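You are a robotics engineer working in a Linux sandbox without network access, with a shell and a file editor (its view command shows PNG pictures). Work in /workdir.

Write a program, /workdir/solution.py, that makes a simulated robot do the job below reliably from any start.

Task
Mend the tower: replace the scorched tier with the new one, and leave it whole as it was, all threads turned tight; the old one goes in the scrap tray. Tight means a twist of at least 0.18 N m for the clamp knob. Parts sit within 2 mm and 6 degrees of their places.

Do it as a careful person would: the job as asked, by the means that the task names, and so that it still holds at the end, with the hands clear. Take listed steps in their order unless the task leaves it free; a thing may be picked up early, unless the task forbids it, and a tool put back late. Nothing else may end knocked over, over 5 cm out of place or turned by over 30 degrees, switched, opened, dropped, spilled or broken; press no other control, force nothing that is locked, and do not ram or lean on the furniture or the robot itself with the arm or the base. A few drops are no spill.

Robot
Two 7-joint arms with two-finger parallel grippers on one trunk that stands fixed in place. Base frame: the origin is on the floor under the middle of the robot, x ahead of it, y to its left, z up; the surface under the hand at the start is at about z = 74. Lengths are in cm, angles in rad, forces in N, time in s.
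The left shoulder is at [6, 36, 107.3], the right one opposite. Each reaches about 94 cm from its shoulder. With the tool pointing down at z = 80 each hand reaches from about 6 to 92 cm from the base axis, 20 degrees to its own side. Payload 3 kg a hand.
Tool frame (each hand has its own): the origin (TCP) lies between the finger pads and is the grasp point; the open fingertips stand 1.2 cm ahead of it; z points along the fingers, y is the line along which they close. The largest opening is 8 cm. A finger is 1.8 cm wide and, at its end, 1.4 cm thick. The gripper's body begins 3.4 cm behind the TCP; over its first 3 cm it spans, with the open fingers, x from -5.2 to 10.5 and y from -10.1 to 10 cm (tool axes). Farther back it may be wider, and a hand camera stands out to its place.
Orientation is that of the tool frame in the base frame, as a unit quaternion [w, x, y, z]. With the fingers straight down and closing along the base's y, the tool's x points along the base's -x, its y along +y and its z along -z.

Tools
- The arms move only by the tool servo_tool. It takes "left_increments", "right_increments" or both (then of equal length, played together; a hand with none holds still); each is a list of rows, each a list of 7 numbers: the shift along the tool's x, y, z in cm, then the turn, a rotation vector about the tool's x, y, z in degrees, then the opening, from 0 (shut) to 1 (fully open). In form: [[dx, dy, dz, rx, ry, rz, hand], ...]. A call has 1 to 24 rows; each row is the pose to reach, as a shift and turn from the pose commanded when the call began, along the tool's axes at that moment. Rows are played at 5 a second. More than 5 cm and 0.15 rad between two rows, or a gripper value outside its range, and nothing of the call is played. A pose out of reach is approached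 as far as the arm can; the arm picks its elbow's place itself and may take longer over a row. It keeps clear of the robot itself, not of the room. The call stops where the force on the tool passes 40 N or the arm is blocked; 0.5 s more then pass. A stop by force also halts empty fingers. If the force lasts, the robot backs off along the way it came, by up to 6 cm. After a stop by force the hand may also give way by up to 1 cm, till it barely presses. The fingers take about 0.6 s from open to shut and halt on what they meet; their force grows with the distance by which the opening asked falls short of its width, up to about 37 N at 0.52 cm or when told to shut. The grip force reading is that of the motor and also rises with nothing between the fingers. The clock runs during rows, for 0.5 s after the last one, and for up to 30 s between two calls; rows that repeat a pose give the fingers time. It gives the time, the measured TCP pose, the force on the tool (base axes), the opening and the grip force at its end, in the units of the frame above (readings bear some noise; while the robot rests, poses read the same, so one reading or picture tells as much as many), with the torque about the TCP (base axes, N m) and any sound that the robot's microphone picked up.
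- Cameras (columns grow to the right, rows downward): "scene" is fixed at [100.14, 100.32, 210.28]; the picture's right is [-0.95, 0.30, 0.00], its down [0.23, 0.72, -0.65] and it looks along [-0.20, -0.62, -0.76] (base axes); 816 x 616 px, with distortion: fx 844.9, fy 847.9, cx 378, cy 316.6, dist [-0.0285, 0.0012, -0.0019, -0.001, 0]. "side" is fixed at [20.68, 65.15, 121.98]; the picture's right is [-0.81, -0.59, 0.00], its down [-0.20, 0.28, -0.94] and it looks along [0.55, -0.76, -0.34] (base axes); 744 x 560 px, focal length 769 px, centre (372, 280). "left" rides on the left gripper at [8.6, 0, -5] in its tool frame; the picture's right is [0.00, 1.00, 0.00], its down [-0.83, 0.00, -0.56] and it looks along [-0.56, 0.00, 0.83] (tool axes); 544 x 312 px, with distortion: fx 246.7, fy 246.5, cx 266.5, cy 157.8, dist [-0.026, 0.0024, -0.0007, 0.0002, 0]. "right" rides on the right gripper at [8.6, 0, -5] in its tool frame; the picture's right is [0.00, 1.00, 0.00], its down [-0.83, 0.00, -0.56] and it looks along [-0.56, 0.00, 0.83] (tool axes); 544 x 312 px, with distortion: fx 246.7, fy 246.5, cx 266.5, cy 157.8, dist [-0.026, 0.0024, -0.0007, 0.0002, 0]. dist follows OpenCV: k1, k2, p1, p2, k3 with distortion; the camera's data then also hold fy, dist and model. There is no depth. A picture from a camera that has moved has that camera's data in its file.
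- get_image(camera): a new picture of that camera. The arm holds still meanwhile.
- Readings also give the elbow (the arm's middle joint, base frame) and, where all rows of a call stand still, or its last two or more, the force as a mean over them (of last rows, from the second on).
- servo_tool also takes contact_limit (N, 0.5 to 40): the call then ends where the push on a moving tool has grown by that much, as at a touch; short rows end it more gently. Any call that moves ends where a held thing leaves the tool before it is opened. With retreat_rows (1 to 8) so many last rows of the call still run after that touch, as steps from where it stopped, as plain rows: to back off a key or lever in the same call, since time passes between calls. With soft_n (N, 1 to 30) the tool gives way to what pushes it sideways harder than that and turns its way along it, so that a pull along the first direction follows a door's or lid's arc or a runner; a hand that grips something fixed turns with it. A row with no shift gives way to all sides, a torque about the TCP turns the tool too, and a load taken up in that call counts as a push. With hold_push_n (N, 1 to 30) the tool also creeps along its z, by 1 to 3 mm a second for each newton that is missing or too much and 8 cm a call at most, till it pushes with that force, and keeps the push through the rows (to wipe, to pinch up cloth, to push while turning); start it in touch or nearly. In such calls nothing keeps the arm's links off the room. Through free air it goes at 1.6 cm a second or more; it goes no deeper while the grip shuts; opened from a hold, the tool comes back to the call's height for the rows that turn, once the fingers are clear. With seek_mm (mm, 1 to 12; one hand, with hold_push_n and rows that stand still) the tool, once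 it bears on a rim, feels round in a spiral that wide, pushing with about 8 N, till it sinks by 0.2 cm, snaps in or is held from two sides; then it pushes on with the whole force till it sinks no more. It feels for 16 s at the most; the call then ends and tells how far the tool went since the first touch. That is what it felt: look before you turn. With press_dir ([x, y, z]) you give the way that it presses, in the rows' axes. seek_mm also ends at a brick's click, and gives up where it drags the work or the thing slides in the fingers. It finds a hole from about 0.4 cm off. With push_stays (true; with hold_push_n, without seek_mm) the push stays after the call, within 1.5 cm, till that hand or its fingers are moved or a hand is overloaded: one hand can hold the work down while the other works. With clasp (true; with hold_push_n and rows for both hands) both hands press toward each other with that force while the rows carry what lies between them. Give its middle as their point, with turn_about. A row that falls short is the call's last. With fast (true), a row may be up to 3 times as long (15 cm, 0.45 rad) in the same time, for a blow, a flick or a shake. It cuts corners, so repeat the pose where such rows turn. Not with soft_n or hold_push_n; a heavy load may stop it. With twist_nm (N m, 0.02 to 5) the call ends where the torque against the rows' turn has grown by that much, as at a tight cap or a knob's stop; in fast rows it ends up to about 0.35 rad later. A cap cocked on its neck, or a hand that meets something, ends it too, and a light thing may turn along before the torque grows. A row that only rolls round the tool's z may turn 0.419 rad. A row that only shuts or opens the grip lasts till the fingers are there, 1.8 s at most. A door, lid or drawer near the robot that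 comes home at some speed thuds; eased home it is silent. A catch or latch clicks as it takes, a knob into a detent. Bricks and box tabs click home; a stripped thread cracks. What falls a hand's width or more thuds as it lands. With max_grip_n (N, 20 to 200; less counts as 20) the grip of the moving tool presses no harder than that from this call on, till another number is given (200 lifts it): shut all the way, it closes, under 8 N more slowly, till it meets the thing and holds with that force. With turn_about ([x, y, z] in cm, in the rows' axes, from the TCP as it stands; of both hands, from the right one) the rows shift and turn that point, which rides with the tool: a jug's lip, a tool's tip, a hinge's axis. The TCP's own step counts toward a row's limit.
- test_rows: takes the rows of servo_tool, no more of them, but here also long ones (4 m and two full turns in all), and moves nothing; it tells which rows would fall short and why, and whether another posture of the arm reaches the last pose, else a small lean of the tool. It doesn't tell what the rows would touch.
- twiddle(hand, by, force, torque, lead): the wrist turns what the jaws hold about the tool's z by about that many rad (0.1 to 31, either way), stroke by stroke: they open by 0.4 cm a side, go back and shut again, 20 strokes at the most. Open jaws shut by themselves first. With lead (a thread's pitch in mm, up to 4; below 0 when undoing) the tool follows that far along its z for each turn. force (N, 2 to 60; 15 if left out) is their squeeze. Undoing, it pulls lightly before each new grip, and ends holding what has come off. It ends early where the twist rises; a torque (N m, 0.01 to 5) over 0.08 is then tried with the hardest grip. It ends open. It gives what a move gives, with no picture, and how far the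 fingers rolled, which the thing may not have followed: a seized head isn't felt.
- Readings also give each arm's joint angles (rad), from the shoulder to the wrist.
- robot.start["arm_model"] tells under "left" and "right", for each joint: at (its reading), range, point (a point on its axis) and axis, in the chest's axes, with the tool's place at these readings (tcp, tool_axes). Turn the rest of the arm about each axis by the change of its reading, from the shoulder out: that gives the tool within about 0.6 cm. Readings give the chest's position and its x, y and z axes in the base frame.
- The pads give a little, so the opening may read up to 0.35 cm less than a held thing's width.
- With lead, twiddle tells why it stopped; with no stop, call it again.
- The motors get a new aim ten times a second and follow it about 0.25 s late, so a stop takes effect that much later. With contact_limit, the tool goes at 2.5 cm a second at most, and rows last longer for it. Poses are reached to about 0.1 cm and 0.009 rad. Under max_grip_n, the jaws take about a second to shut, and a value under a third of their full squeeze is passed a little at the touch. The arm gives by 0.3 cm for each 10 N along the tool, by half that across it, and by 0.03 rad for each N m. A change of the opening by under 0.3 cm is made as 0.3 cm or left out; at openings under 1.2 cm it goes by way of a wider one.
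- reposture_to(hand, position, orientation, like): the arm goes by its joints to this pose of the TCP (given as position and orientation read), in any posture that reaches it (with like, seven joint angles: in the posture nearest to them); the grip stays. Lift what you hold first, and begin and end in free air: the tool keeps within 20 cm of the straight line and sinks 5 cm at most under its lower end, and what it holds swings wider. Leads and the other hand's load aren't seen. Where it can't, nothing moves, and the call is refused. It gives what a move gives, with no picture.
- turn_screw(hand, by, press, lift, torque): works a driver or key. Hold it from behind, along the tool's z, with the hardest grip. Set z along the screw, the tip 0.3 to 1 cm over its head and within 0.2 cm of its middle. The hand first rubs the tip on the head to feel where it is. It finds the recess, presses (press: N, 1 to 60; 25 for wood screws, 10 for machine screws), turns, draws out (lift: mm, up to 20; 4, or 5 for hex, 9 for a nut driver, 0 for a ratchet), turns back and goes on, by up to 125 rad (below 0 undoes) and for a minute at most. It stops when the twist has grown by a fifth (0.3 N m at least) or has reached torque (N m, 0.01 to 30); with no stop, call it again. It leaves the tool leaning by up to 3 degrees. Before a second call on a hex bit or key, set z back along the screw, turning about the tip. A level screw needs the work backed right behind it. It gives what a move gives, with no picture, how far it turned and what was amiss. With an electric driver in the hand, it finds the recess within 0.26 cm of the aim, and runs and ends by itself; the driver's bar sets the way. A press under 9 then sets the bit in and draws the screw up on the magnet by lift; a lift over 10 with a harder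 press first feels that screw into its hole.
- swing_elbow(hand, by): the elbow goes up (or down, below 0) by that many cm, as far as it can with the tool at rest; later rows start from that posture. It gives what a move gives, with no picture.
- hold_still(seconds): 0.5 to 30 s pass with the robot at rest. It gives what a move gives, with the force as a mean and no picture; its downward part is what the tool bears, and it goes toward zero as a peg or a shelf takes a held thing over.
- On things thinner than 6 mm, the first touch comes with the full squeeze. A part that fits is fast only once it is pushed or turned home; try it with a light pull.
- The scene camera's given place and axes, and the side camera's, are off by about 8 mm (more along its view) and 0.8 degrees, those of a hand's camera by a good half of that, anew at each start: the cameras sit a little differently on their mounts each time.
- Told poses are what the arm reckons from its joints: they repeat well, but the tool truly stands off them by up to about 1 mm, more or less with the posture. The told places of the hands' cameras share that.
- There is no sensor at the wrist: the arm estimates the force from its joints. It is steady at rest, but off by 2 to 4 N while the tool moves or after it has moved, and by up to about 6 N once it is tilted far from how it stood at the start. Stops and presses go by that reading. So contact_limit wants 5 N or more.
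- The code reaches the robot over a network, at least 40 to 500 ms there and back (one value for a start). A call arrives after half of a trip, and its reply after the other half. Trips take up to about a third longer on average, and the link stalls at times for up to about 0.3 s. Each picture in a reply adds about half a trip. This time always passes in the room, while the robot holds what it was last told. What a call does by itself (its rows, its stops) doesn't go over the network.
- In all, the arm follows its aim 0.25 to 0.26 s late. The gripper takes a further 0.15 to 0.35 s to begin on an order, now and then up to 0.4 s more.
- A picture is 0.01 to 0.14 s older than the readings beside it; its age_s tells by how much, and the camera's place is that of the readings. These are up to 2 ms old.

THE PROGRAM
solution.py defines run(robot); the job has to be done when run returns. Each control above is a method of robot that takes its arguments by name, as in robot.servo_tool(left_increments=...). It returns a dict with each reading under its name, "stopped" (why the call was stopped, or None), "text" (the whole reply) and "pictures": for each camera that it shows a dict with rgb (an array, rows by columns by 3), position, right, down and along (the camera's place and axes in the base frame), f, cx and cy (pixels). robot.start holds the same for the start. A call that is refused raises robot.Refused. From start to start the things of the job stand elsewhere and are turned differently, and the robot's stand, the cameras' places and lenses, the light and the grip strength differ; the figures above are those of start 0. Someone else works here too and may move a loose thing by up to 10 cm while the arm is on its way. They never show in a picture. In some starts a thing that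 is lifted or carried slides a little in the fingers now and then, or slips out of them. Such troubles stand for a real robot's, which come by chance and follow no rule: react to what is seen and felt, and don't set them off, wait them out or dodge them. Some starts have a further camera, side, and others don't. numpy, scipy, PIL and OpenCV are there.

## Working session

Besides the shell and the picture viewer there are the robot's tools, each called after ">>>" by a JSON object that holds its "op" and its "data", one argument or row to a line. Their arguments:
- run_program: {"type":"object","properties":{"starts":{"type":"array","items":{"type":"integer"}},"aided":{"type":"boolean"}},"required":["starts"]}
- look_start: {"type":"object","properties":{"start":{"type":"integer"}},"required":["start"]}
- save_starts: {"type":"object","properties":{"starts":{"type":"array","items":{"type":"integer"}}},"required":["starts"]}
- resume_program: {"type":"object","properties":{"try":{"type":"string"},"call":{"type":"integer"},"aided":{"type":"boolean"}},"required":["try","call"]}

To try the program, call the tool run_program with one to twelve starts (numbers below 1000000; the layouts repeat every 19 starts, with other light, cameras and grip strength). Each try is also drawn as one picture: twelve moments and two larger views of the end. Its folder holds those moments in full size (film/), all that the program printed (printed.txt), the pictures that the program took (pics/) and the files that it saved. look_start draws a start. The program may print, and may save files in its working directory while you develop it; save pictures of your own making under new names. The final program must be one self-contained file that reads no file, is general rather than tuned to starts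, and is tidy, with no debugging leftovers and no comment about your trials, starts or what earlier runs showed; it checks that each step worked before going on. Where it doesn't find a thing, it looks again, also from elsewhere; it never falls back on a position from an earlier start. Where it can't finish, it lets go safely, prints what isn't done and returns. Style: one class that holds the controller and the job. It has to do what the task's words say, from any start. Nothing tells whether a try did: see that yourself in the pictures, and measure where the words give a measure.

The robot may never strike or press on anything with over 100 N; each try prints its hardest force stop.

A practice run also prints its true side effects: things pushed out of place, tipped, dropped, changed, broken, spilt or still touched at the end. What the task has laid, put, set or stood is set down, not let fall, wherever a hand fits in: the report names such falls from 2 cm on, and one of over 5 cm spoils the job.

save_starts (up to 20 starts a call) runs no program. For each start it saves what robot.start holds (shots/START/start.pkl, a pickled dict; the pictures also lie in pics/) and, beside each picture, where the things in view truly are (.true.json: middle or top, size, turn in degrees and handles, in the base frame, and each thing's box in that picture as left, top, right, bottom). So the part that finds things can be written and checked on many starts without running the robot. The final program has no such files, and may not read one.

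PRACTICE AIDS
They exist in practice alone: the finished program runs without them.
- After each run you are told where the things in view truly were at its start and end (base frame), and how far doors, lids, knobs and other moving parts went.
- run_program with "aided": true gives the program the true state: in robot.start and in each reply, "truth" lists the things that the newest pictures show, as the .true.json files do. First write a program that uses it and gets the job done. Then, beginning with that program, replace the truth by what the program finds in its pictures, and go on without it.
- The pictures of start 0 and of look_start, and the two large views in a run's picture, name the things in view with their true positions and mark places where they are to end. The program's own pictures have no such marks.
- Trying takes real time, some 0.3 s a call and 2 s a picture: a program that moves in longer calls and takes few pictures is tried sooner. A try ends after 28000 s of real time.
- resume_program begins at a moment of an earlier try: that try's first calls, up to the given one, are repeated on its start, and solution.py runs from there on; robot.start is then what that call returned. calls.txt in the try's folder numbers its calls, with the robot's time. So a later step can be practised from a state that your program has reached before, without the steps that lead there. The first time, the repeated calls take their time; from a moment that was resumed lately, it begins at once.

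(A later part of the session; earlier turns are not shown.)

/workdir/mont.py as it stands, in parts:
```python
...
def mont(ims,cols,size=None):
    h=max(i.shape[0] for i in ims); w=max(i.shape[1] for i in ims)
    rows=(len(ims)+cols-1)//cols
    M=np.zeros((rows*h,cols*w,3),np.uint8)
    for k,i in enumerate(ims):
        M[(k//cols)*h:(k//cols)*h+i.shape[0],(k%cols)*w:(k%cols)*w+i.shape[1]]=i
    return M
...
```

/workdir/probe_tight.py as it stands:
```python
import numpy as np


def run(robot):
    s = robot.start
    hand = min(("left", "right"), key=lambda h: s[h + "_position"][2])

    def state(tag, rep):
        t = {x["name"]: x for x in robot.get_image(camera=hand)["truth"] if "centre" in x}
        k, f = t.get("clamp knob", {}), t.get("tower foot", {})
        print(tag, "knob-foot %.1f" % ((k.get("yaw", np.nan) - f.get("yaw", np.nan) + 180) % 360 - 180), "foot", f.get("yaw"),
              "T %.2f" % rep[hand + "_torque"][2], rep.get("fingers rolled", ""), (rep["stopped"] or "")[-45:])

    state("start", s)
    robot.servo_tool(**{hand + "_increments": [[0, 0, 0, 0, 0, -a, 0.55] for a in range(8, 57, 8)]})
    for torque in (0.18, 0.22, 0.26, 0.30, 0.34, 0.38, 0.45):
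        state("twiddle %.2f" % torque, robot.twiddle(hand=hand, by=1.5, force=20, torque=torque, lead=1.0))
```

>>> {"op": "run_program", "data": {
  "starts": [126,127,128,129,130,131,132,1457,20005,300015,47123,812345],
  "aided": false
}}

```text
start 126: the program ran to its end; ended at 609 s after 286 calls; force stops 0; side effects: none; picture: runs/029_start126/film.png
truly, at the start (base frame, cm): tower foot middle [74.7, 14.0, 81.0], turned -101.0 degrees; new tier middle [57.2, 0.5, 76.0], turned -101.0 degrees; socket tier middle [74.7, 14.0, 81.6], turned -101.0 degrees; charger tier middle [74.7, 14.0, 84.6], turned -101.0 degrees; tower lid middle [74.7, 14.0, 86.2], turned -101.0 degrees; clamp knob middle [74.7, 14.0, 88.1], turned -101.0 degrees; scorched tier middle [74.7, 14.0, 78.0], turned -101.0 degrees; scrap tray top [82.0, -5.8, 74.4], turned 2.0 degrees; thin pin middle [72.0, 56.0, 77.7], turned -90.0 degrees; thin pin middle [72.0, 59.0, 77.7], turned -90.0 degrees; thick earth pin middle [72.0, 62.0, 77.7], turned -90.0 degrees; thin pin middle [72.0, 65.0, 77.7], turned -90.0 degrees; pin holder middle [72.0, 62.0, 75.4], turned -90.0 degrees; clamp ring middle [83.5, 53.8, 75.0], turned -90.0 degrees; thin pin middle [72.0, 68.0, 77.7], turned -90.0 degrees
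truly, at the end (base frame, cm): tower foot middle [74.8, 14.1, 81.0], turned -102.0 degrees; new tier middle [74.8, 14.1, 78.0], turned -103.0 degrees; socket tier middle [74.7, 14.1, 81.6], turned -102.0 degrees; charger tier middle [74.7, 14.1, 84.6], turned -102.0 degrees; tower lid middle [74.8, 14.1, 86.2], turned -103.0 degrees; clamp knob middle [74.8, 14.1, 88.1], turned -35.0 degrees; scorched tier middle [81.9, -6.1, 76.4], turned 168.0 degrees; scrap tray top [82.0, -5.8, 74.4], turned 2.0 degrees
Mishap: the charger part has been moved.
The tower is mended.

start 127: the program ran to its end; ended at 631 s after 277 calls; force stops 0; side effects: none; picture: runs/029_start127/film.png
truly, at the start (base frame, cm): tower foot middle [82.1, 12.8, 81.0], turned -5.0 degrees; new tier middle [67.3, 9.3, 76.0], turned -107.0 degrees; socket tier middle [82.1, 12.8, 81.6], turned -5.0 degrees; charger tier middle [82.1, 12.8, 84.6], turned -5.0 degrees; tower lid middle [82.1, 12.8, 86.2], turned -5.0 degrees; clamp knob middle [82.1, 12.8, 88.1], turned -5.0 degrees; scorched tier middle [82.1, 12.8, 78.0], turned -5.0 degrees; scrap tray top [63.0, -6.5, 74.4], turned 159.0 degrees; scrap tray middle [63.0, -6.5, 75.2], turned 159.0 degrees
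truly, at the end (base frame, cm): tower foot middle [80.9, 13.3, 81.0], turned -9.0 degrees; new tier middle [80.9, 13.2, 78.0], turned -99.0 degrees; socket tier middle [81.0, 13.2, 81.6], turned -9.0 degrees; charger tier middle [81.0, 13.2, 84.6], turned -8.0 degrees; tower lid middle [81.0, 13.2, 86.2], turned -8.0 degrees; clamp knob middle [80.9, 13.3, 88.1], turned 47.0 degrees; scorched tier middle [63.0, -6.6, 76.4], turned 69.0 degrees; scrap tray top [63.0, -6.5, 74.4], turned 159.0 degrees
The tower is mended.

start 128: the program ran to its end; ended at 596 s after 297 calls; force stops 0; side effects: none; picture: runs/029_start128/film.png
truly, at the start (base frame, cm): tower foot middle [61.2, 14.1, 81.0], turned -126.0 degrees; new tier middle [57.4, -9.1, 76.0], turned 48.0 degrees; socket tier middle [61.2, 14.1, 81.6], turned -126.0 degrees; charger tier middle [61.2, 14.1, 84.6], turned -126.0 degrees; tower lid middle [61.2, 14.1, 86.2], turned -126.0 degrees; clamp knob middle [61.2, 14.1, 88.1], turned -126.0 degrees; scorched tier middle [61.2, 14.1, 78.0], turned -126.0 degrees; scrap tray top [69.5, -16.0, 74.4], turned -90.0 degrees; scrap tray middle [69.5, -16.0, 75.2], turned -90.0 degrees; thin pin middle [57.0, 61.0, 77.7], turned -90.0 degrees
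truly, at the end (base frame, cm): tower foot middle [61.2, 14.1, 81.0], turned -115.0 degrees; new tier middle [61.3, 14.1, 78.0], turned 65.0 degrees; socket tier middle [61.3, 14.1, 81.6], turned -115.0 degrees; charger tier middle [61.3, 14.1, 84.6], turned -115.0 degrees; tower lid middle [61.3, 14.1, 86.2], turned 155.0 degrees; clamp knob middle [61.2, 14.1, 88.1], turned -44.0 degrees; scorched tier middle [69.8, -16.1, 76.4], turned -180.0 degrees; scrap tray top [69.5, -16.0, 74.4], turned -90.0 degrees
Mishap: the lid part is no longer where it was.
The tower is mended.

start 129: the program ran to its end; ended at 631 s after 312 calls; force stops 0; side effects: none; picture: runs/029_start129/film.png
truly, at the start (base frame, cm): tower foot middle [69.6, 17.2, 81.0], turned -50.0 degrees; new tier middle [63.0, 4.0, 76.0], turned 84.0 degrees; socket tier middle [69.6, 17.2, 81.6], turned -50.0 degrees; charger tier middle [69.6, 17.2, 84.6], turned -50.0 degrees; tower lid middle [69.6, 17.2, 86.2], turned -50.0 degrees; clamp knob middle [69.6, 17.2, 88.1], turned -50.0 degrees; scorched tier middle [69.6, 17.2, 78.0], turned -50.0 degrees; scrap tray top [74.5, -16.0, 74.4], turned -90.0 degrees; scrap tray middle [74.5, -16.0, 75.2], turned -90.0 degrees
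truly, at the end (base frame, cm): tower foot middle [69.7, 17.4, 81.0], turned -47.0 degrees; new tier middle [69.7, 17.4, 78.0], turned 42.0 degrees; socket tier middle [69.6, 17.5, 81.6], turned -50.0 degrees; charger tier middle [69.6, 17.5, 84.6], turned -50.0 degrees; tower lid middle [69.6, 17.4, 86.2], turned -50.0 degrees; clamp knob middle [69.7, 17.4, 88.1], turned 20.0 degrees; scorched tier middle [74.4, -15.9, 76.4], turned -90.0 degrees; scrap tray top [74.5, -16.0, 74.4], turned -90.0 degrees
Mishap: the lid part does not go down the rod.
The tower is mended.

start 130: the program ran to its end; ended at 744 s after 295 calls; force stops 0; side effects: none; picture: runs/029_start130/film.png
truly, at the start (base frame, cm): tower foot middle [72.1, 7.1, 81.0], turned -56.0 degrees; new tier middle [65.2, -15.4, 76.0], turned 15.0 degrees; socket tier middle [72.1, 7.1, 81.6], turned -56.0 degrees; charger tier middle [72.1, 7.1, 84.6], turned -56.0 degrees; tower lid middle [72.1, 7.1, 86.2], turned -56.0 degrees; clamp knob middle [72.1, 7.1, 88.1], turned -56.0 degrees; scorched tier middle [72.1, 7.1, 78.0], turned -56.0 degrees; scrap tray top [79.5, -21.0, 74.4], turned -90.0 degrees; scrap tray middle [79.5, -21.0, 75.2], turned -90.0 degrees
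truly, at the end (base frame, cm): tower foot middle [72.3, 7.7, 81.0], turned -62.0 degrees; new tier middle [72.4, 7.7, 78.0], turned 28.0 degrees; socket tier middle [72.4, 7.7, 81.6], turned -62.0 degrees; charger tier middle [72.4, 7.7, 84.6], turned -62.0 degrees; tower lid middle [72.4, 7.7, 86.2], turned -62.0 degrees; clamp knob middle [72.3, 7.7, 88.1], turned -13.0 degrees; scorched tier middle [79.6, -21.0, 76.4], turned -90.0 degrees; scrap tray top [79.5, -21.0, 74.4], turned -90.0 degrees
Mishap: the scorched part slipped out of the right hand.
Mishap: the foot part is no longer where it was.
The tower is mended.

start 131: the program ran to its end; ended at 573 s after 271 calls; force stops 0; side effects: none; picture: runs/029_start131/film.png
truly, at the start (base frame, cm): tower foot middle [67.9, 4.8, 81.0], turned -18.0 degrees; new tier middle [53.8, -6.1, 76.0], turned 161.0 degrees; socket tier middle [67.9, 4.8, 81.6], turned -18.0 degrees; charger tier middle [67.9, 4.8, 84.6], turned -18.0 degrees; tower lid middle [67.9, 4.8, 86.2], turned -18.0 degrees; clamp knob middle [67.9, 4.8, 88.1], turned -18.0 degrees; scorched tier middle [67.9, 4.8, 78.0], turned -18.0 degrees; scrap tray top [79.5, -26.0, 74.4], turned -90.0 degrees; thin pin middle [67.0, 51.0, 77.7], turned -90.0 degrees; scrap tray middle [79.5, -26.0, 75.2], turned -90.0 degrees; thin pin middle [67.0, 54.0, 77.7], turned -90.0 degrees; clamp ring middle [78.5, 48.8, 75.0], turned -90.0 degrees; thick earth pin middle [67.0, 57.0, 77.7], turned -90.0 degrees
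truly, at the end (base frame, cm): tower foot middle [67.7, 4.4, 81.0], turned -19.0 degrees; new tier middle [67.7, 4.4, 78.0], turned 161.0 degrees; socket tier middle [67.8, 4.4, 81.6], turned -20.0 degrees; charger tier middle [67.8, 4.4, 84.6], turned -20.0 degrees; tower lid middle [67.8, 4.4, 86.2], turned -20.0 degrees; clamp knob middle [67.7, 4.4, 88.1], turned 41.0 degrees; scorched tier middle [79.5, -26.1, 76.4], turned 0.0 degrees; scrap tray top [79.5, -26.0, 74.4], turned -90.0 degrees
The tower is mended.

start 132: the program ran to its end; ended at 674 s after 283 calls; force stops 0; side effects: none; picture: runs/029_start132/film.png
truly, at the start (base frame, cm): tower foot middle [65.2, 3.6, 81.0], turned -151.0 degrees; new tier middle [77.5, -21.3, 76.0], turned -98.0 degrees; socket tier middle [65.2, 3.6, 81.6], turned -151.0 degrees; charger tier middle [65.2, 3.6, 84.6], turned -151.0 degrees; tower lid middle [65.2, 3.6, 86.2], turned -151.0 degrees; clamp knob middle [65.2, 3.6, 88.1], turned -151.0 degrees; scorched tier middle [65.2, 3.6, 78.0], turned -151.0 degrees; scrap tray top [83.8, -6.0, 74.4], turned 177.0 degrees; thin pin middle [72.0, 51.0, 77.7], turned -90.0 degrees; thin pin middle [72.0, 54.0, 77.7], turned -90.0 degrees; thick earth pin middle [72.0, 57.0, 77.7], turned -90.0 degrees; scrap tray middle [83.8, -6.0, 75.2], turned 177.0 degrees; thin pin middle [72.0, 60.0, 77.7], turned -90.0 degrees; pin holder middle [72.0, 57.0, 75.4], turned -90.0 degrees; clamp ring middle [83.5, 48.8, 75.0], turned -90.0 degrees; thin pin middle [72.0, 63.0, 77.7], turned -90.0 degrees
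truly, at the end (base frame, cm): tower foot middle [65.3, 4.1, 81.0], turned -147.0 degrees; new tier middle [65.3, 4.1, 78.0], turned -147.0 degrees; socket tier middle [65.2, 4.1, 81.6], turned -146.0 degrees; charger tier middle [65.2, 4.2, 84.6], turned -146.0 degrees; tower lid middle [65.2, 4.2, 86.2], turned -147.0 degrees; clamp knob middle [65.3, 4.1, 88.1], turned -72.0 degrees; scorched tier middle [83.8, -6.0, 76.4], turned 132.0 degrees; scrap tray top [83.8, -6.0, 74.4], turned 177.0 degrees
The tower is mended.

start 1457: the program ran to its end; ended at 552 s after 282 calls; force stops 0; side effects: none; picture: runs/029_start1457/film.png
truly, at the start (base frame, cm): tower foot middle [82.1, 12.8, 81.0], turned -5.0 degrees; new tier middle [67.3, 9.3, 76.0], turned -107.0 degrees; socket tier middle [82.1, 12.8, 81.6], turned -5.0 degrees; charger tier middle [82.1, 12.8, 84.6], turned -5.0 degrees; tower lid middle [82.1, 12.8, 86.2], turned -5.0 degrees; clamp knob middle [82.1, 12.8, 88.1], turned -5.0 degrees; scorched tier middle [82.1, 12.8, 78.0], turned -5.0 degrees; scrap tray top [63.0, -6.5, 74.4], turned 159.0 degrees; scrap tray middle [63.0, -6.5, 75.2], turned 159.0 degrees
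truly, at the end (base frame, cm): tower foot middle [80.8, 13.0, 81.0], turned -6.0 degrees; new tier middle [80.8, 13.0, 78.0], turned -96.0 degrees; socket tier middle [80.8, 13.0, 81.6], turned -6.0 degrees; charger tier middle [80.8, 13.0, 84.6], turned -6.0 degrees; tower lid middle [80.8, 13.0, 86.2], turned -6.0 degrees; clamp knob middle [80.8, 13.0, 88.1], turned 51.0 degrees; scorched tier middle [63.0, -6.4, 76.4], turned -21.0 degrees; scrap tray top [63.0, -6.5, 74.4], turned 159.0 degrees
Mishap: the charger part has been moved.
The tower is mended.

start 20005: the program ran to its end; ended at 652 s after 287 calls; force stops 0; side effects: none; picture: runs/029_start20005/film.png
truly, at the start (base frame, cm): tower foot middle [67.9, 4.8, 81.0], turned -18.0 degrees; new tier middle [53.8, -6.1, 76.0], turned 161.0 degrees; socket tier middle [67.9, 4.8, 81.6], turned -18.0 degrees; charger tier middle [67.9, 4.8, 84.6], turned -18.0 degrees; tower lid middle [67.9, 4.8, 86.2], turned -18.0 degrees; clamp knob middle [67.9, 4.8, 88.1], turned -18.0 degrees; scorched tier middle [67.9, 4.8, 78.0], turned -18.0 degrees; scrap tray top [79.5, -26.0, 74.4], turned -90.0 degrees
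truly, at the end (base frame, cm): tower foot middle [67.6, 4.8, 81.0], turned -13.0 degrees; new tier middle [67.6, 4.8, 78.0], turned 168.0 degrees; socket tier middle [67.6, 4.8, 81.6], turned -11.0 degrees; charger tier middle [67.6, 4.8, 84.6], turned -11.0 degrees; tower lid middle [67.6, 4.8, 86.2], turned -11.0 degrees; clamp knob middle [67.6, 4.8, 88.1], turned 32.0 degrees; scorched tier middle [79.7, -26.0, 76.4], turned -1.0 degrees; scrap tray top [79.5, -26.0, 74.4], turned -90.0 degrees
Mishap: the scorched part has been moved.
Mishap: the scorched part has been moved.
The tower is mended.

start 300015: the program ran to its end; ended at 805 s after 352 calls; force stops 0; side effects: none; picture: runs/029_start300015/film.png
truly, at the start (base frame, cm): tower foot middle [65.4, 2.2, 81.0], turned -102.0 degrees; new tier middle [62.5, -11.3, 76.0], turned -139.0 degrees; socket tier middle [65.4, 2.2, 81.6], turned -102.0 degrees; charger tier middle [65.4, 2.2, 84.6], turned -102.0 degrees; tower lid middle [65.4, 2.2, 86.2], turned -102.0 degrees; clamp knob middle [65.4, 2.2, 88.1], turned -102.0 degrees; scorched tier middle [65.4, 2.2, 78.0], turned -102.0 degrees; scrap tray top [79.5, -16.0, 74.4], turned -90.0 degrees; scrap tray middle [79.5, -16.0, 75.2], turned -90.0 degrees
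truly, at the end (base frame, cm): tower foot middle [65.8, 2.0, 81.0], turned -106.0 degrees; new tier middle [65.8, 2.0, 78.0], turned 164.0 degrees; socket tier middle [65.8, 2.0, 81.6], turned -104.0 degrees; charger tier middle [65.8, 2.0, 84.6], turned -105.0 degrees; tower lid middle [65.8, 2.0, 86.2], turned -105.0 degrees; clamp knob middle [65.8, 2.0, 88.1], turned -2.0 degrees; scorched tier middle [79.5, -16.2, 76.4], turned -90.0 degrees; scrap tray top [79.5, -16.0, 74.4], turned -90.0 degrees
Mishap: the lid part slipped out of the right hand.
Mishap: the charger part slipped out of the left hand.
Mishap: the charger part slipped out of the left hand.
The tower is mended.

start 47123: the program ran to its end; ended at 644 s after 310 calls; force stops 0; side effects: none; picture: runs/029_start47123/film.png
truly, at the start (base frame, cm): tower foot middle [55.1, 0.6, 81.0], turned -121.0 degrees; new tier middle [49.8, -16.3, 76.0], turned -125.0 degrees; socket tier middle [55.1, 0.6, 81.6], turned -121.0 degrees; charger tier middle [55.1, 0.6, 84.6], turned -121.0 degrees; tower lid middle [55.1, 0.6, 86.2], turned -121.0 degrees; clamp knob middle [55.1, 0.6, 88.1], turned -121.0 degrees; scorched tier middle [55.1, 0.6, 78.0], turned -121.0 degrees; scrap tray top [69.5, -26.0, 74.4], turned -90.0 degrees; scrap tray middle [69.5, -26.0, 75.2], turned -90.0 degrees; thin pin middle [57.0, 51.0, 77.7], turned -90.0 degrees; clamp ring middle [68.5, 48.8, 75.0], turned -90.0 degrees; thin pin middle [57.0, 54.0, 77.7], turned -90.0 degrees; thick earth pin middle [57.0, 57.0, 77.7], turned -90.0 degrees; cable seal middle [68.5, 54.0, 75.3], turned -90.0 degrees; gland tray middle [68.5, 55.0, 74.7], turned -90.0 degrees; pin holder middle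 [57.0, 57.0, 75.4], turned -90.0 degrees
truly, at the end (base frame, cm): tower foot middle [55.1, 0.7, 81.0], turned -123.0 degrees; new tier middle [55.1, 0.7, 78.0], turned -123.0 degrees; socket tier middle [55.2, 0.7, 81.6], turned -124.0 degrees; charger tier middle [55.1, 0.7, 84.6], turned -123.0 degrees; tower lid middle [55.1, 0.6, 86.2], turned -123.0 degrees; clamp knob middle [55.1, 0.7, 88.1], turned -83.0 degrees; scorched tier middle [69.6, -26.0, 76.4], turned -180.0 degrees; scrap tray top [69.5, -26.0, 74.4], turned -90.0 degrees
Mishap: the scorched part slipped out of the right hand.
The tower is mended.

start 812345: the program ran to its end; ended at 594 s after 287 calls; force stops 0; side effects: none; picture: runs/029_start812345/film.png
truly, at the start (base frame, cm): tower foot middle [65.0, -0.9, 81.0], turned -110.0 degrees; new tier middle [65.5, -17.1, 76.0], turned 8.0 degrees; socket tier middle [65.0, -0.9, 81.6], turned -110.0 degrees; charger tier middle [65.0, -0.9, 84.6], turned -110.0 degrees; tower lid middle [65.0, -0.9, 86.2], turned -110.0 degrees; clamp knob middle [65.0, -0.9, 88.1], turned -110.0 degrees; scorched tier middle [65.0, -0.9, 78.0], turned -110.0 degrees; scrap tray top [79.5, -26.0, 74.4], turned -90.0 degrees; scrap tray middle [79.5, -26.0, 75.2], turned -90.0 degrees; tower leaflet middle [88.6, 8.9, 87.3], turned -96.0 degrees; thin pin middle [67.0, 51.0, 77.7], turned -90.0 degrees
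truly, at the end (base frame, cm): tower foot middle [65.3, -1.1, 81.0], turned -113.0 degrees; new tier middle [65.3, -1.1, 78.0], turned 67.0 degrees; socket tier middle [65.4, -1.1, 81.6], turned -113.0 degrees; charger tier middle [65.4, -1.2, 84.6], turned -113.0 degrees; tower lid middle [65.4, -1.1, 86.2], turned -113.0 degrees; clamp knob middle [65.3, -1.1, 88.1], turned -49.0 degrees; scorched tier middle [79.6, -26.1, 76.4], turned -180.0 degrees; scrap tray top [79.5, -26.0, 74.4], turned -90.0 degrees
The tower is mended.
```

```bash
cd /workdir; ls runs/029_start129/pics | wc -l; ls runs/029_start129/pics | tail -50 | tr '\n' ' '; awk '$2>395 && $2<560' runs/029_start129/calls.txt | awk '{printf "%s %s %s; ", $1,$2,substr($4,1,3)}'; echo; tail -14 runs/029_start47123/calls.txt | tr '\n' ';'; cat mont.py | head -20
```

```text
170
236_left.json 236_left.png 240_left.json 240_left.png 243_left.json 243_left.png 245_left.json 245_left.png 268_left.json 268_left.png 275_left.json 275_left.png 277_left.json 277_left.png 279_left.json 279_left.png 283_left.json 283_left.png 287_left.json 287_left.png 289_left.json 289_left.png 295_left.json 295_left.png 297_left.json 297_left.png 299_left.json 299_left.png 306_left.json 306_left.png 309_left.json 309_left.png 311_left.json 311_left.png 316_left.json 316_left.png 318_left.json 318_left.png 320_left.json 320_left.png 325_left.json 325_left.png 329_left.json 329_left.png 332_left.json 332_left.png 334_left.json 334_left.png 357_left.json 357_left.png 215 395.1 ser; 216 396.2 ser; 217 413.4 ser; 218 414.5 ser; 219 415.6 ser; 220 417.0 ser; 221 418.2 ser; 222 419.3 ser; 223 424.0 ser; 224 425.2 ser; 225 426.6 ser; 226 428.0 ser; 227 429.4 ser; 228 432.3 ser; 229 432.4 get; 230 433.5 ser; 231 435.3 ser; 232 436.4 ser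; 233 437.6 ser; 234 439.4 ser; 235 439.5 get; 236 441.6 ser; 237 441.7 get; 238 445.9 ser; 239 446.0 get; 240 448.4 ser; 241 449.9 rep; 242 452.5 ser; 243 452.6 get; 244 465.7 ser; 245 467.9 ser; 246 468.1 get; 247 469.8 ser; 248 469.9 get; 249 472.6 ser; 250 473.5 ser; 251 474.3 ser; 252 476.1 ser; 253 477.6 ser; 254 477.7 get; 255 481.2 ser; 256 481.3 get; 257 483.2 ser; 258 483.3 get; 259 485.0 ser; 260 487.0 ser; 261 488.0 ser; 262 489.0 ser; 263 490.8 ser; 264 490.9 get; 265 492.8 ser; 266 494.8 ser; 267 494.9 get; 268 496.8 ser; 269 496.9 get; 270 499.5 ser; 271 500.4 ser; 272 501.8 ser; 273 503.2 ser; 274 503.3 get; 275 506.9 ser; 276 507.0 get; 277 509.3 ser; 278 509.4 get; 279 510.9 ser; 280 512.3 ser; 281 514.3 ser; 282 516.1 ser; 283 516.3 get; 284 522.6 ser; 285 525.3 ser; 286 525.4 get; 287 527.2 ser; 288 528.1 ser; 289 528.2 get; 290 530.2 ser; 291 530.4 get; 292 533.4 ser; 293 535.1 ser; 294 540.9 ser; 295 547.1 ser; 296 553.3 ser; 297 559.4 ser; 
297 585.5 s servo_tool;298 591.5 s servo_tool;299 593.9 s servo_tool;300 611.8 s twiddle;301 626.1 s twiddle;302 629.3 s servo_tool;303 631.1 s servo_tool;304 633.6 s servo_tool;305 634.8 s servo_tool;306 636.6 s servo_tool;307 638.4 s reposture_to;308 639.2 s servo_tool;309 639.3 s get_image;310 643.5 s servo_tool;import sys,cv2,numpy as np
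def mont(ims,cols,size=None):
    h=max(i.shape[0] for i in ims); w=max(i.shape[1] for i in ims)
    rows=(len(ims)+cols-1)//cols
    M=np.zeros((rows*h,cols*w,3),np.uint8)
    for k,i in enumerate(ims):
        M[(k//cols)*h:(k//cols)*h+i.shape[0],(k%cols)*w:(k%cols)*w+i.shape[1]]=i
    return M
if __name__=='__main__':
    out,cols,sc=sys.argv[1],int(sys.argv[2]),float(sys.argv[3])
    ims=[]
    for f in sys.argv[4:]:
        i=cv2.imread(f); i=cv2.resize(i,None,fx=sc,fy=sc,interpolation=cv2.INTER_AREA if sc<1 else cv2.INTER_CUBIC)
        cv2.putText(i,f[-28:],(3,12),0,0.4,(0,255,255),1)
        ims.append(i)
    cv2.imwrite(out,mont(ims,cols))
```

View /workdir/runs/029_start129/film.png

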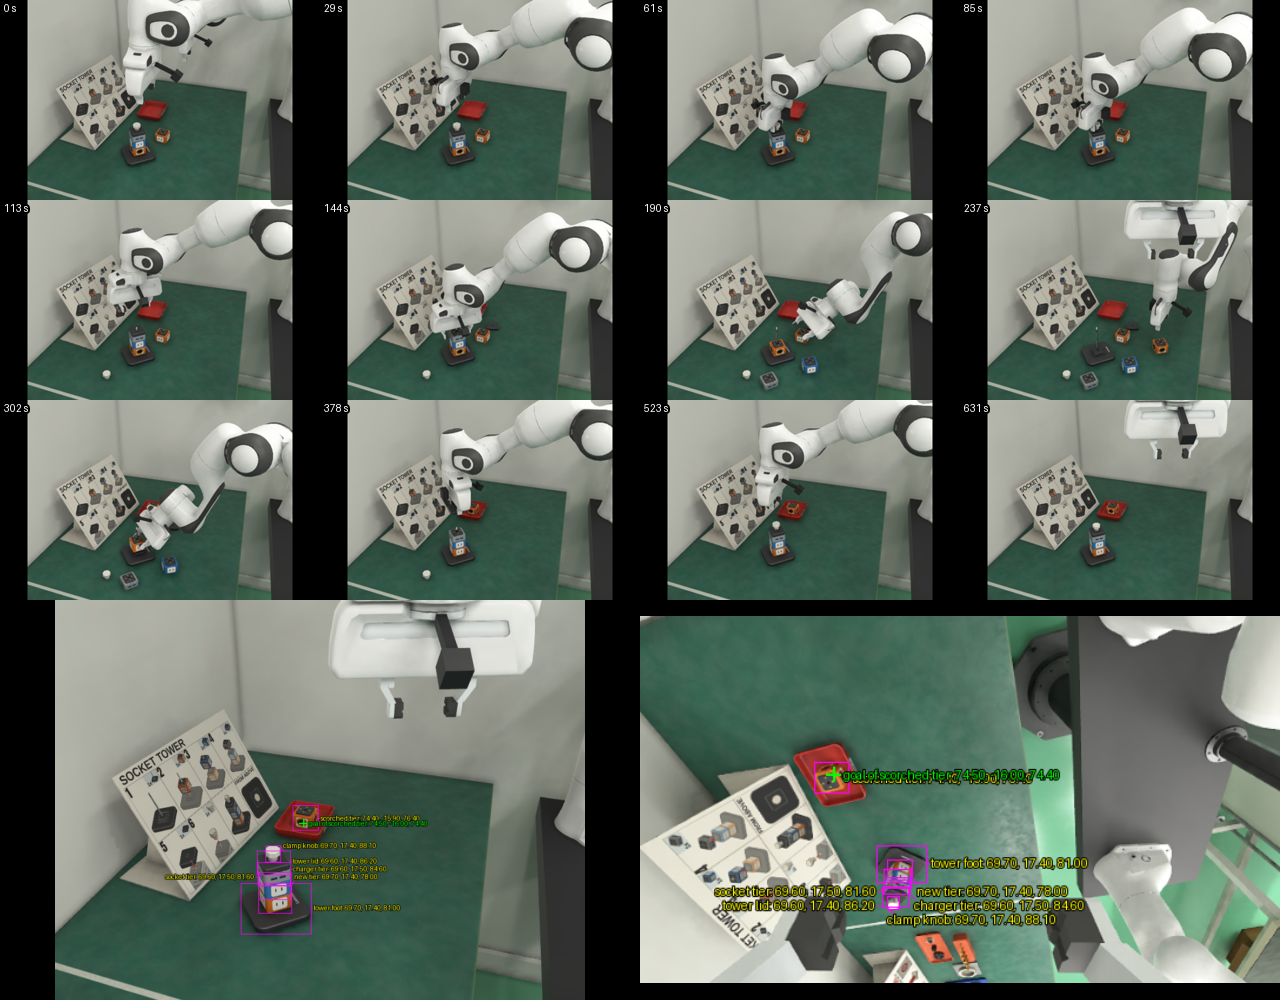

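```bash
cd /workdir; awk '$2>360 && $2<440' runs/029_start129/calls.txt | awk '{printf "%s %s %s; ", $1,$2,substr($4,1,3)}'; echo; P=runs/029_start129/pics; python3 mont.py v/a.png 3 0.85 $P/236_left.png $P/240_left.png $P/243_left.png $P/245_left.png $P/268_left.png $P/275_left.png $P/287_left.png $P/289_left.png $P/295_left.png $P/297_left.png $P/299_left.png $P/306_left.png
```

```text
193 360.6 ser; 194 360.7 get; 195 362.6 ser; 196 365.6 ser; 197 365.8 get; 198 367.6 ser; 199 367.8 get; 200 370.5 ser; 201 372.4 ser; 202 373.9 ser; 203 374.0 get; 204 378.0 ser; 205 378.1 get; 206 380.1 ser; 207 380.2 get; 208 381.5 ser; 209 383.9 ser; 210 385.1 ser; 211 390.6 ser; 212 391.7 ser; 213 392.9 ser; 214 394.3 ser; 215 395.1 ser; 216 396.2 ser; 217 413.4 ser; 218 414.5 ser; 219 415.6 ser; 220 417.0 ser; 221 418.2 ser; 222 419.3 ser; 223 424.0 ser; 224 425.2 ser; 225 426.6 ser; 226 428.0 ser; 227 429.4 ser; 228 432.3 ser; 229 432.4 get; 230 433.5 ser; 231 435.3 ser; 232 436.4 ser; 233 437.6 ser; 234 439.4 ser; 235 439.5 get; 
```

View /workdir/v/a.png

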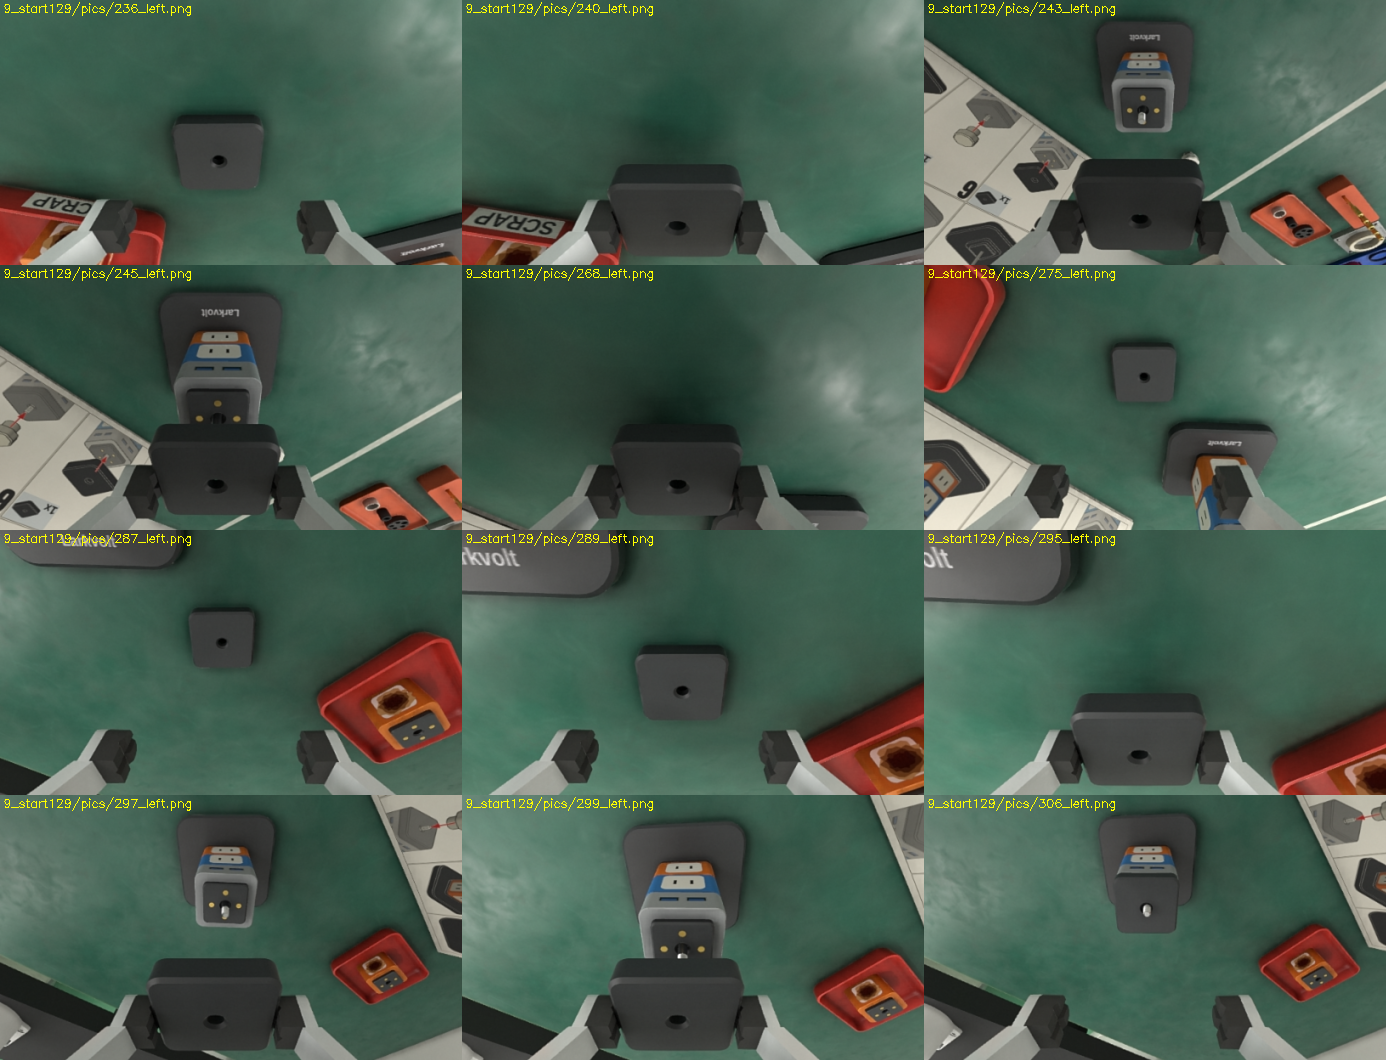

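View /workdir/runs/029_start130/film.png

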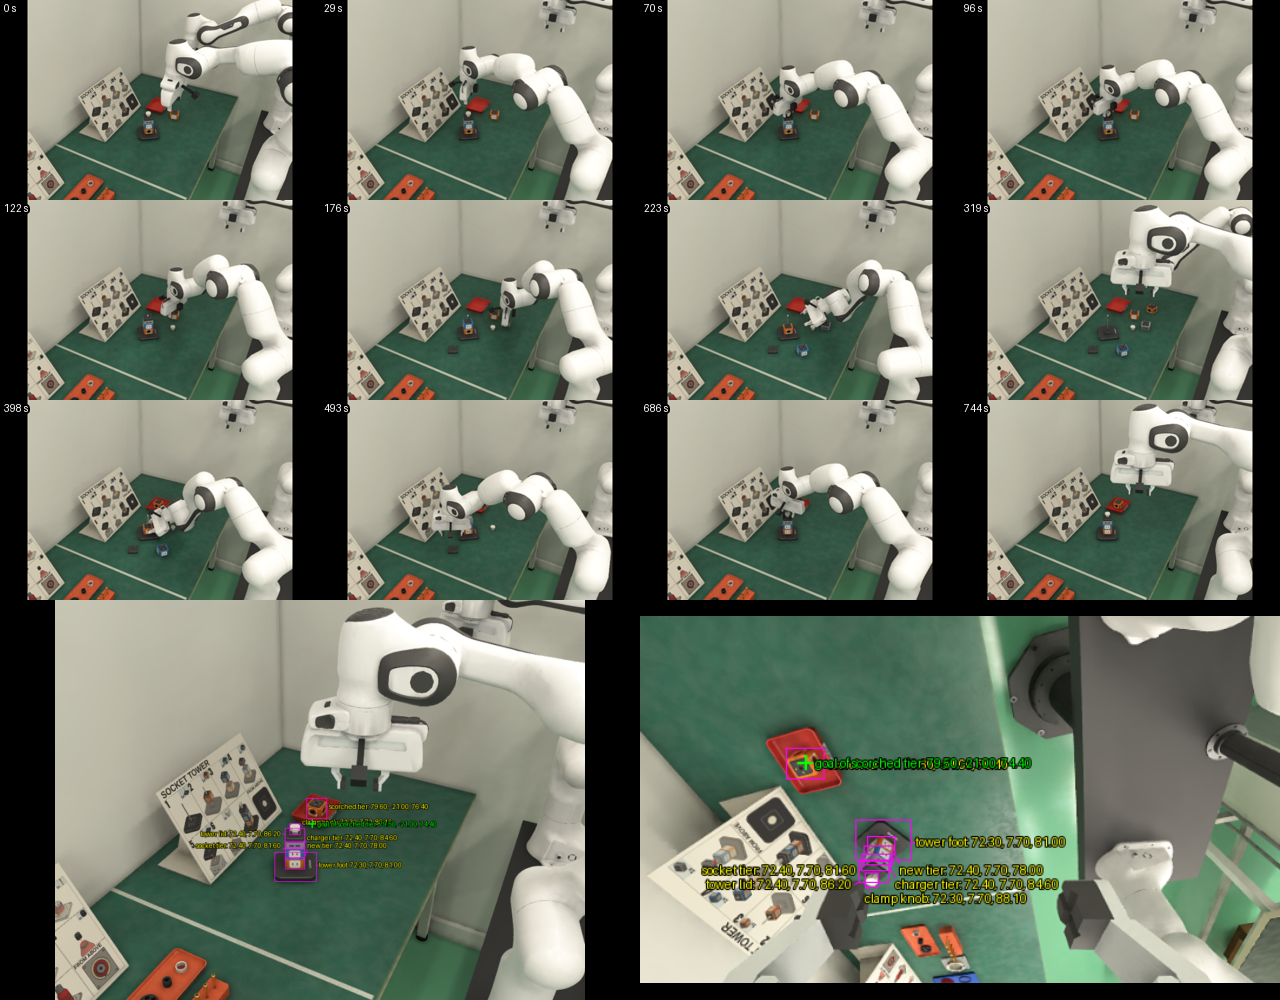

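```bash
cd /workdir; cp probe_tight.py solution.py
```

```text
(no output)
```

>>> {"op": "resume_program", "data": {
  "try": "029_start47123",
  "call": 305,
  "aided": true
}}

```text
start 47123: the program ran to its end; ended at 734 s after 16 calls; force stops 0; side effects: none; picture: runs/030_start47123/film.png
truly, at the start (base frame, cm): tower foot middle [55.1, 0.6, 81.0], turned -121.0 degrees; new tier middle [49.8, -16.3, 76.0], turned -125.0 degrees; socket tier middle [55.1, 0.6, 81.6], turned -121.0 degrees; charger tier middle [55.1, 0.6, 84.6], turned -121.0 degrees; tower lid middle [55.1, 0.6, 86.2], turned -121.0 degrees; clamp knob middle [55.1, 0.6, 88.1], turned -121.0 degrees; scorched tier middle [55.1, 0.6, 78.0], turned -121.0 degrees; scrap tray top [69.5, -26.0, 74.4], turned -90.0 degrees; scrap tray middle [69.5, -26.0, 75.2], turned -90.0 degrees; thin pin middle [57.0, 51.0, 77.7], turned -90.0 degrees; clamp ring middle [68.5, 48.8, 75.0], turned -90.0 degrees; thin pin middle [57.0, 54.0, 77.7], turned -90.0 degrees; thick earth pin middle [57.0, 57.0, 77.7], turned -90.0 degrees; cable seal middle [68.5, 54.0, 75.3], turned -90.0 degrees; gland tray middle [68.5, 55.0, 74.7], turned -90.0 degrees; pin holder middle [57.0, 57.0, 75.4], turned -90.0 degrees
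truly, at the end (base frame, cm): tower foot middle [55.1, 0.7, 81.0], turned -126.0 degrees; new tier middle [55.1, 0.7, 78.0], turned -127.0 degrees; socket tier middle [55.2, 0.7, 81.6], turned -127.0 degrees; charger tier middle [55.2, 0.7, 84.6], turned -127.0 degrees; tower lid middle [55.1, 0.7, 86.2], turned -127.0 degrees; clamp knob middle [55.1, 0.7, 88.1], turned -88.0 degrees; scorched tier middle [69.6, -26.0, 76.4], turned -180.0 degrees; scrap tray top [69.5, -26.0, 74.4], turned -90.0 degrees; scrap tray middle [69.5, -26.0, 75.2], turned -90.0 degrees; tower leaflet middle [91.0, -2.7, 87.3], turned -92.0 degrees
start knob-foot 40.0 foot -123.0 T 0.04  
twiddle 0.18 knob-foot 40.0 foot -123.0 T -0.07 0.0 ist at the wrist rose to the torque asked for
twiddle 0.22 knob-foot 40.0 foot -122.0 T 0.02 0.035 ist at the wrist rose to the torque asked for
twiddle 0.26 knob-foot 39.0 foot -122.0 T -0.01 0.279 ist at the wrist rose to the torque asked for
twiddle 0.30 knob-foot 39.0 foot -122.0 T 0.06 0.017 ist at the wrist rose to the torque asked for
twiddle 0.34 knob-foot 39.0 foot -122.0 T -0.13 0.017 ist at the wrist rose to the torque asked for
twiddle 0.38 knob-foot 39.0 foot -122.0 T 0.03 0.663 ist at the wrist rose to the torque asked for
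twiddle 0.45 knob-foot 38.0 foot -126.0 T -0.06 1.501
```

```bash
cd /workdir; cp final_027.py solution.py; cmp solution.py runs/029_start126/solution.py && cmp solution.py runs/027_start114/solution.py && echo "identical to the tested program"
python3 - <<'EOF'
import cv2,glob,numpy as np
from mont import mont
ims=[]
for r in sorted(glob.glob('runs/027_*')+glob.glob('runs/029_*')):
    i=cv2.imread(r+'/film.png')[680:980,100:440].copy()
    i=cv2.resize(i,None,fx=.72,fy=.72,interpolation=cv2.INTER_AREA);cv2.putText(i,r[14:],(3,16),0,.55,(0,0,255),2);ims.append(i)
cv2.imwrite('v/ends.png',mont(ims,6))
EOF
cat runs/027_*/printed.txt runs/029_*/printed.txt | sed -E 's/the (new|scorched|lid|charger|socket|knob) part/the X part/; s/(left|right) hand/hand/' | sort | uniq -c; grep -l slipped runs/027_*/printed.txt runs/029_*/printed.txt; grep -lE "moved|no longer" runs/027_*/printed.txt runs/029_*/printed.txt | wc -l
```

```text
identical to the tested program
      1 Mishap: the X part does not go down the rod.
      7 Mishap: the X part has been moved.
      3 Mishap: the X part is no longer where it was.
      6 Mishap: the X part slipped out of the hand.
      1 Mishap: the foot part is no longer where it was.
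     24 The tower is mended.
runs/027_start115/printed.txt
runs/029_start130/printed.txt
runs/029_start300015/printed.txt
runs/029_start47123/printed.txt
10
```

View /workdir/v/ends.png

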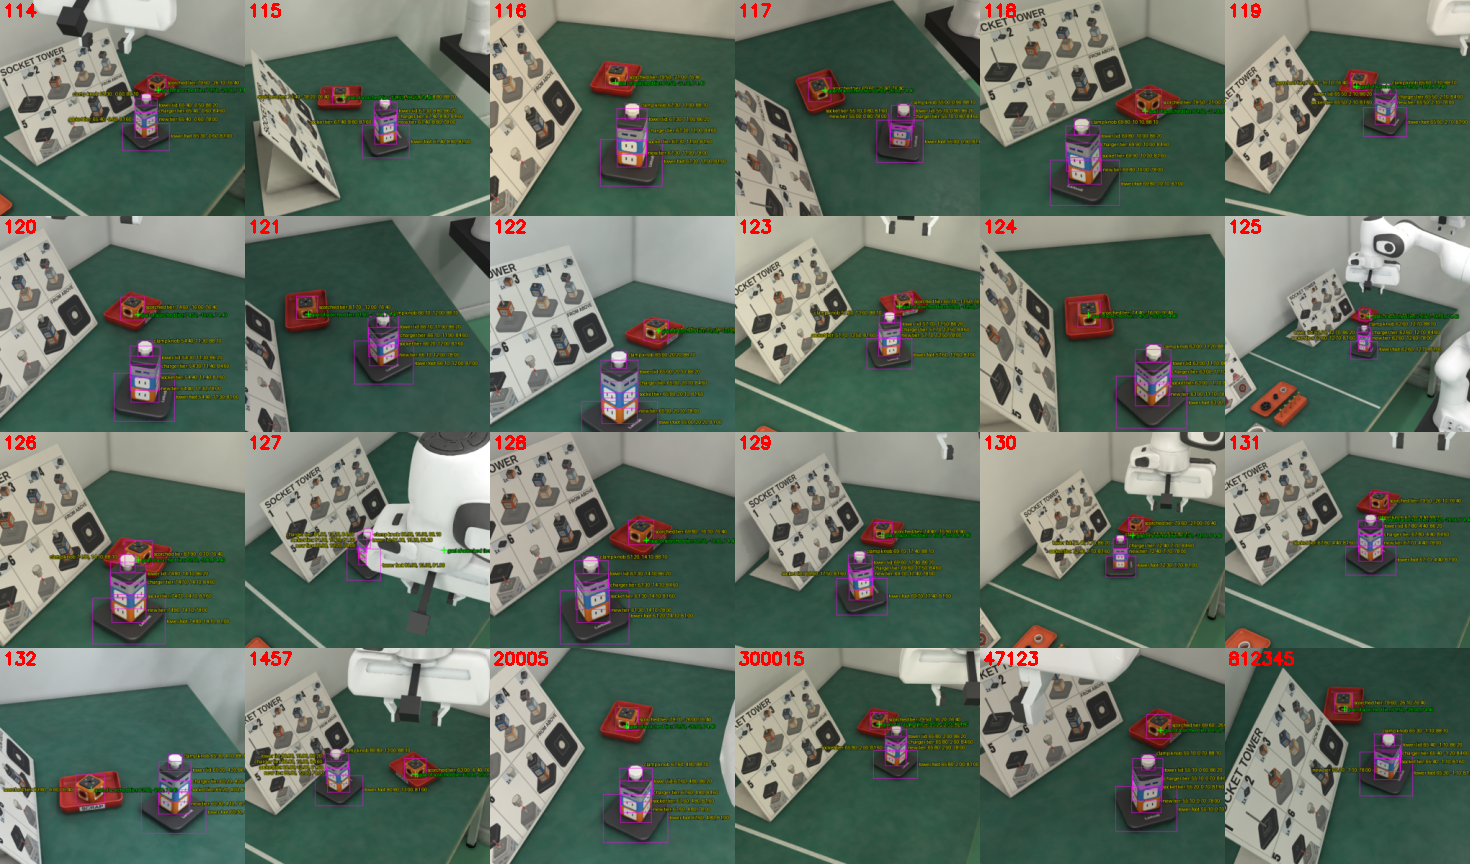

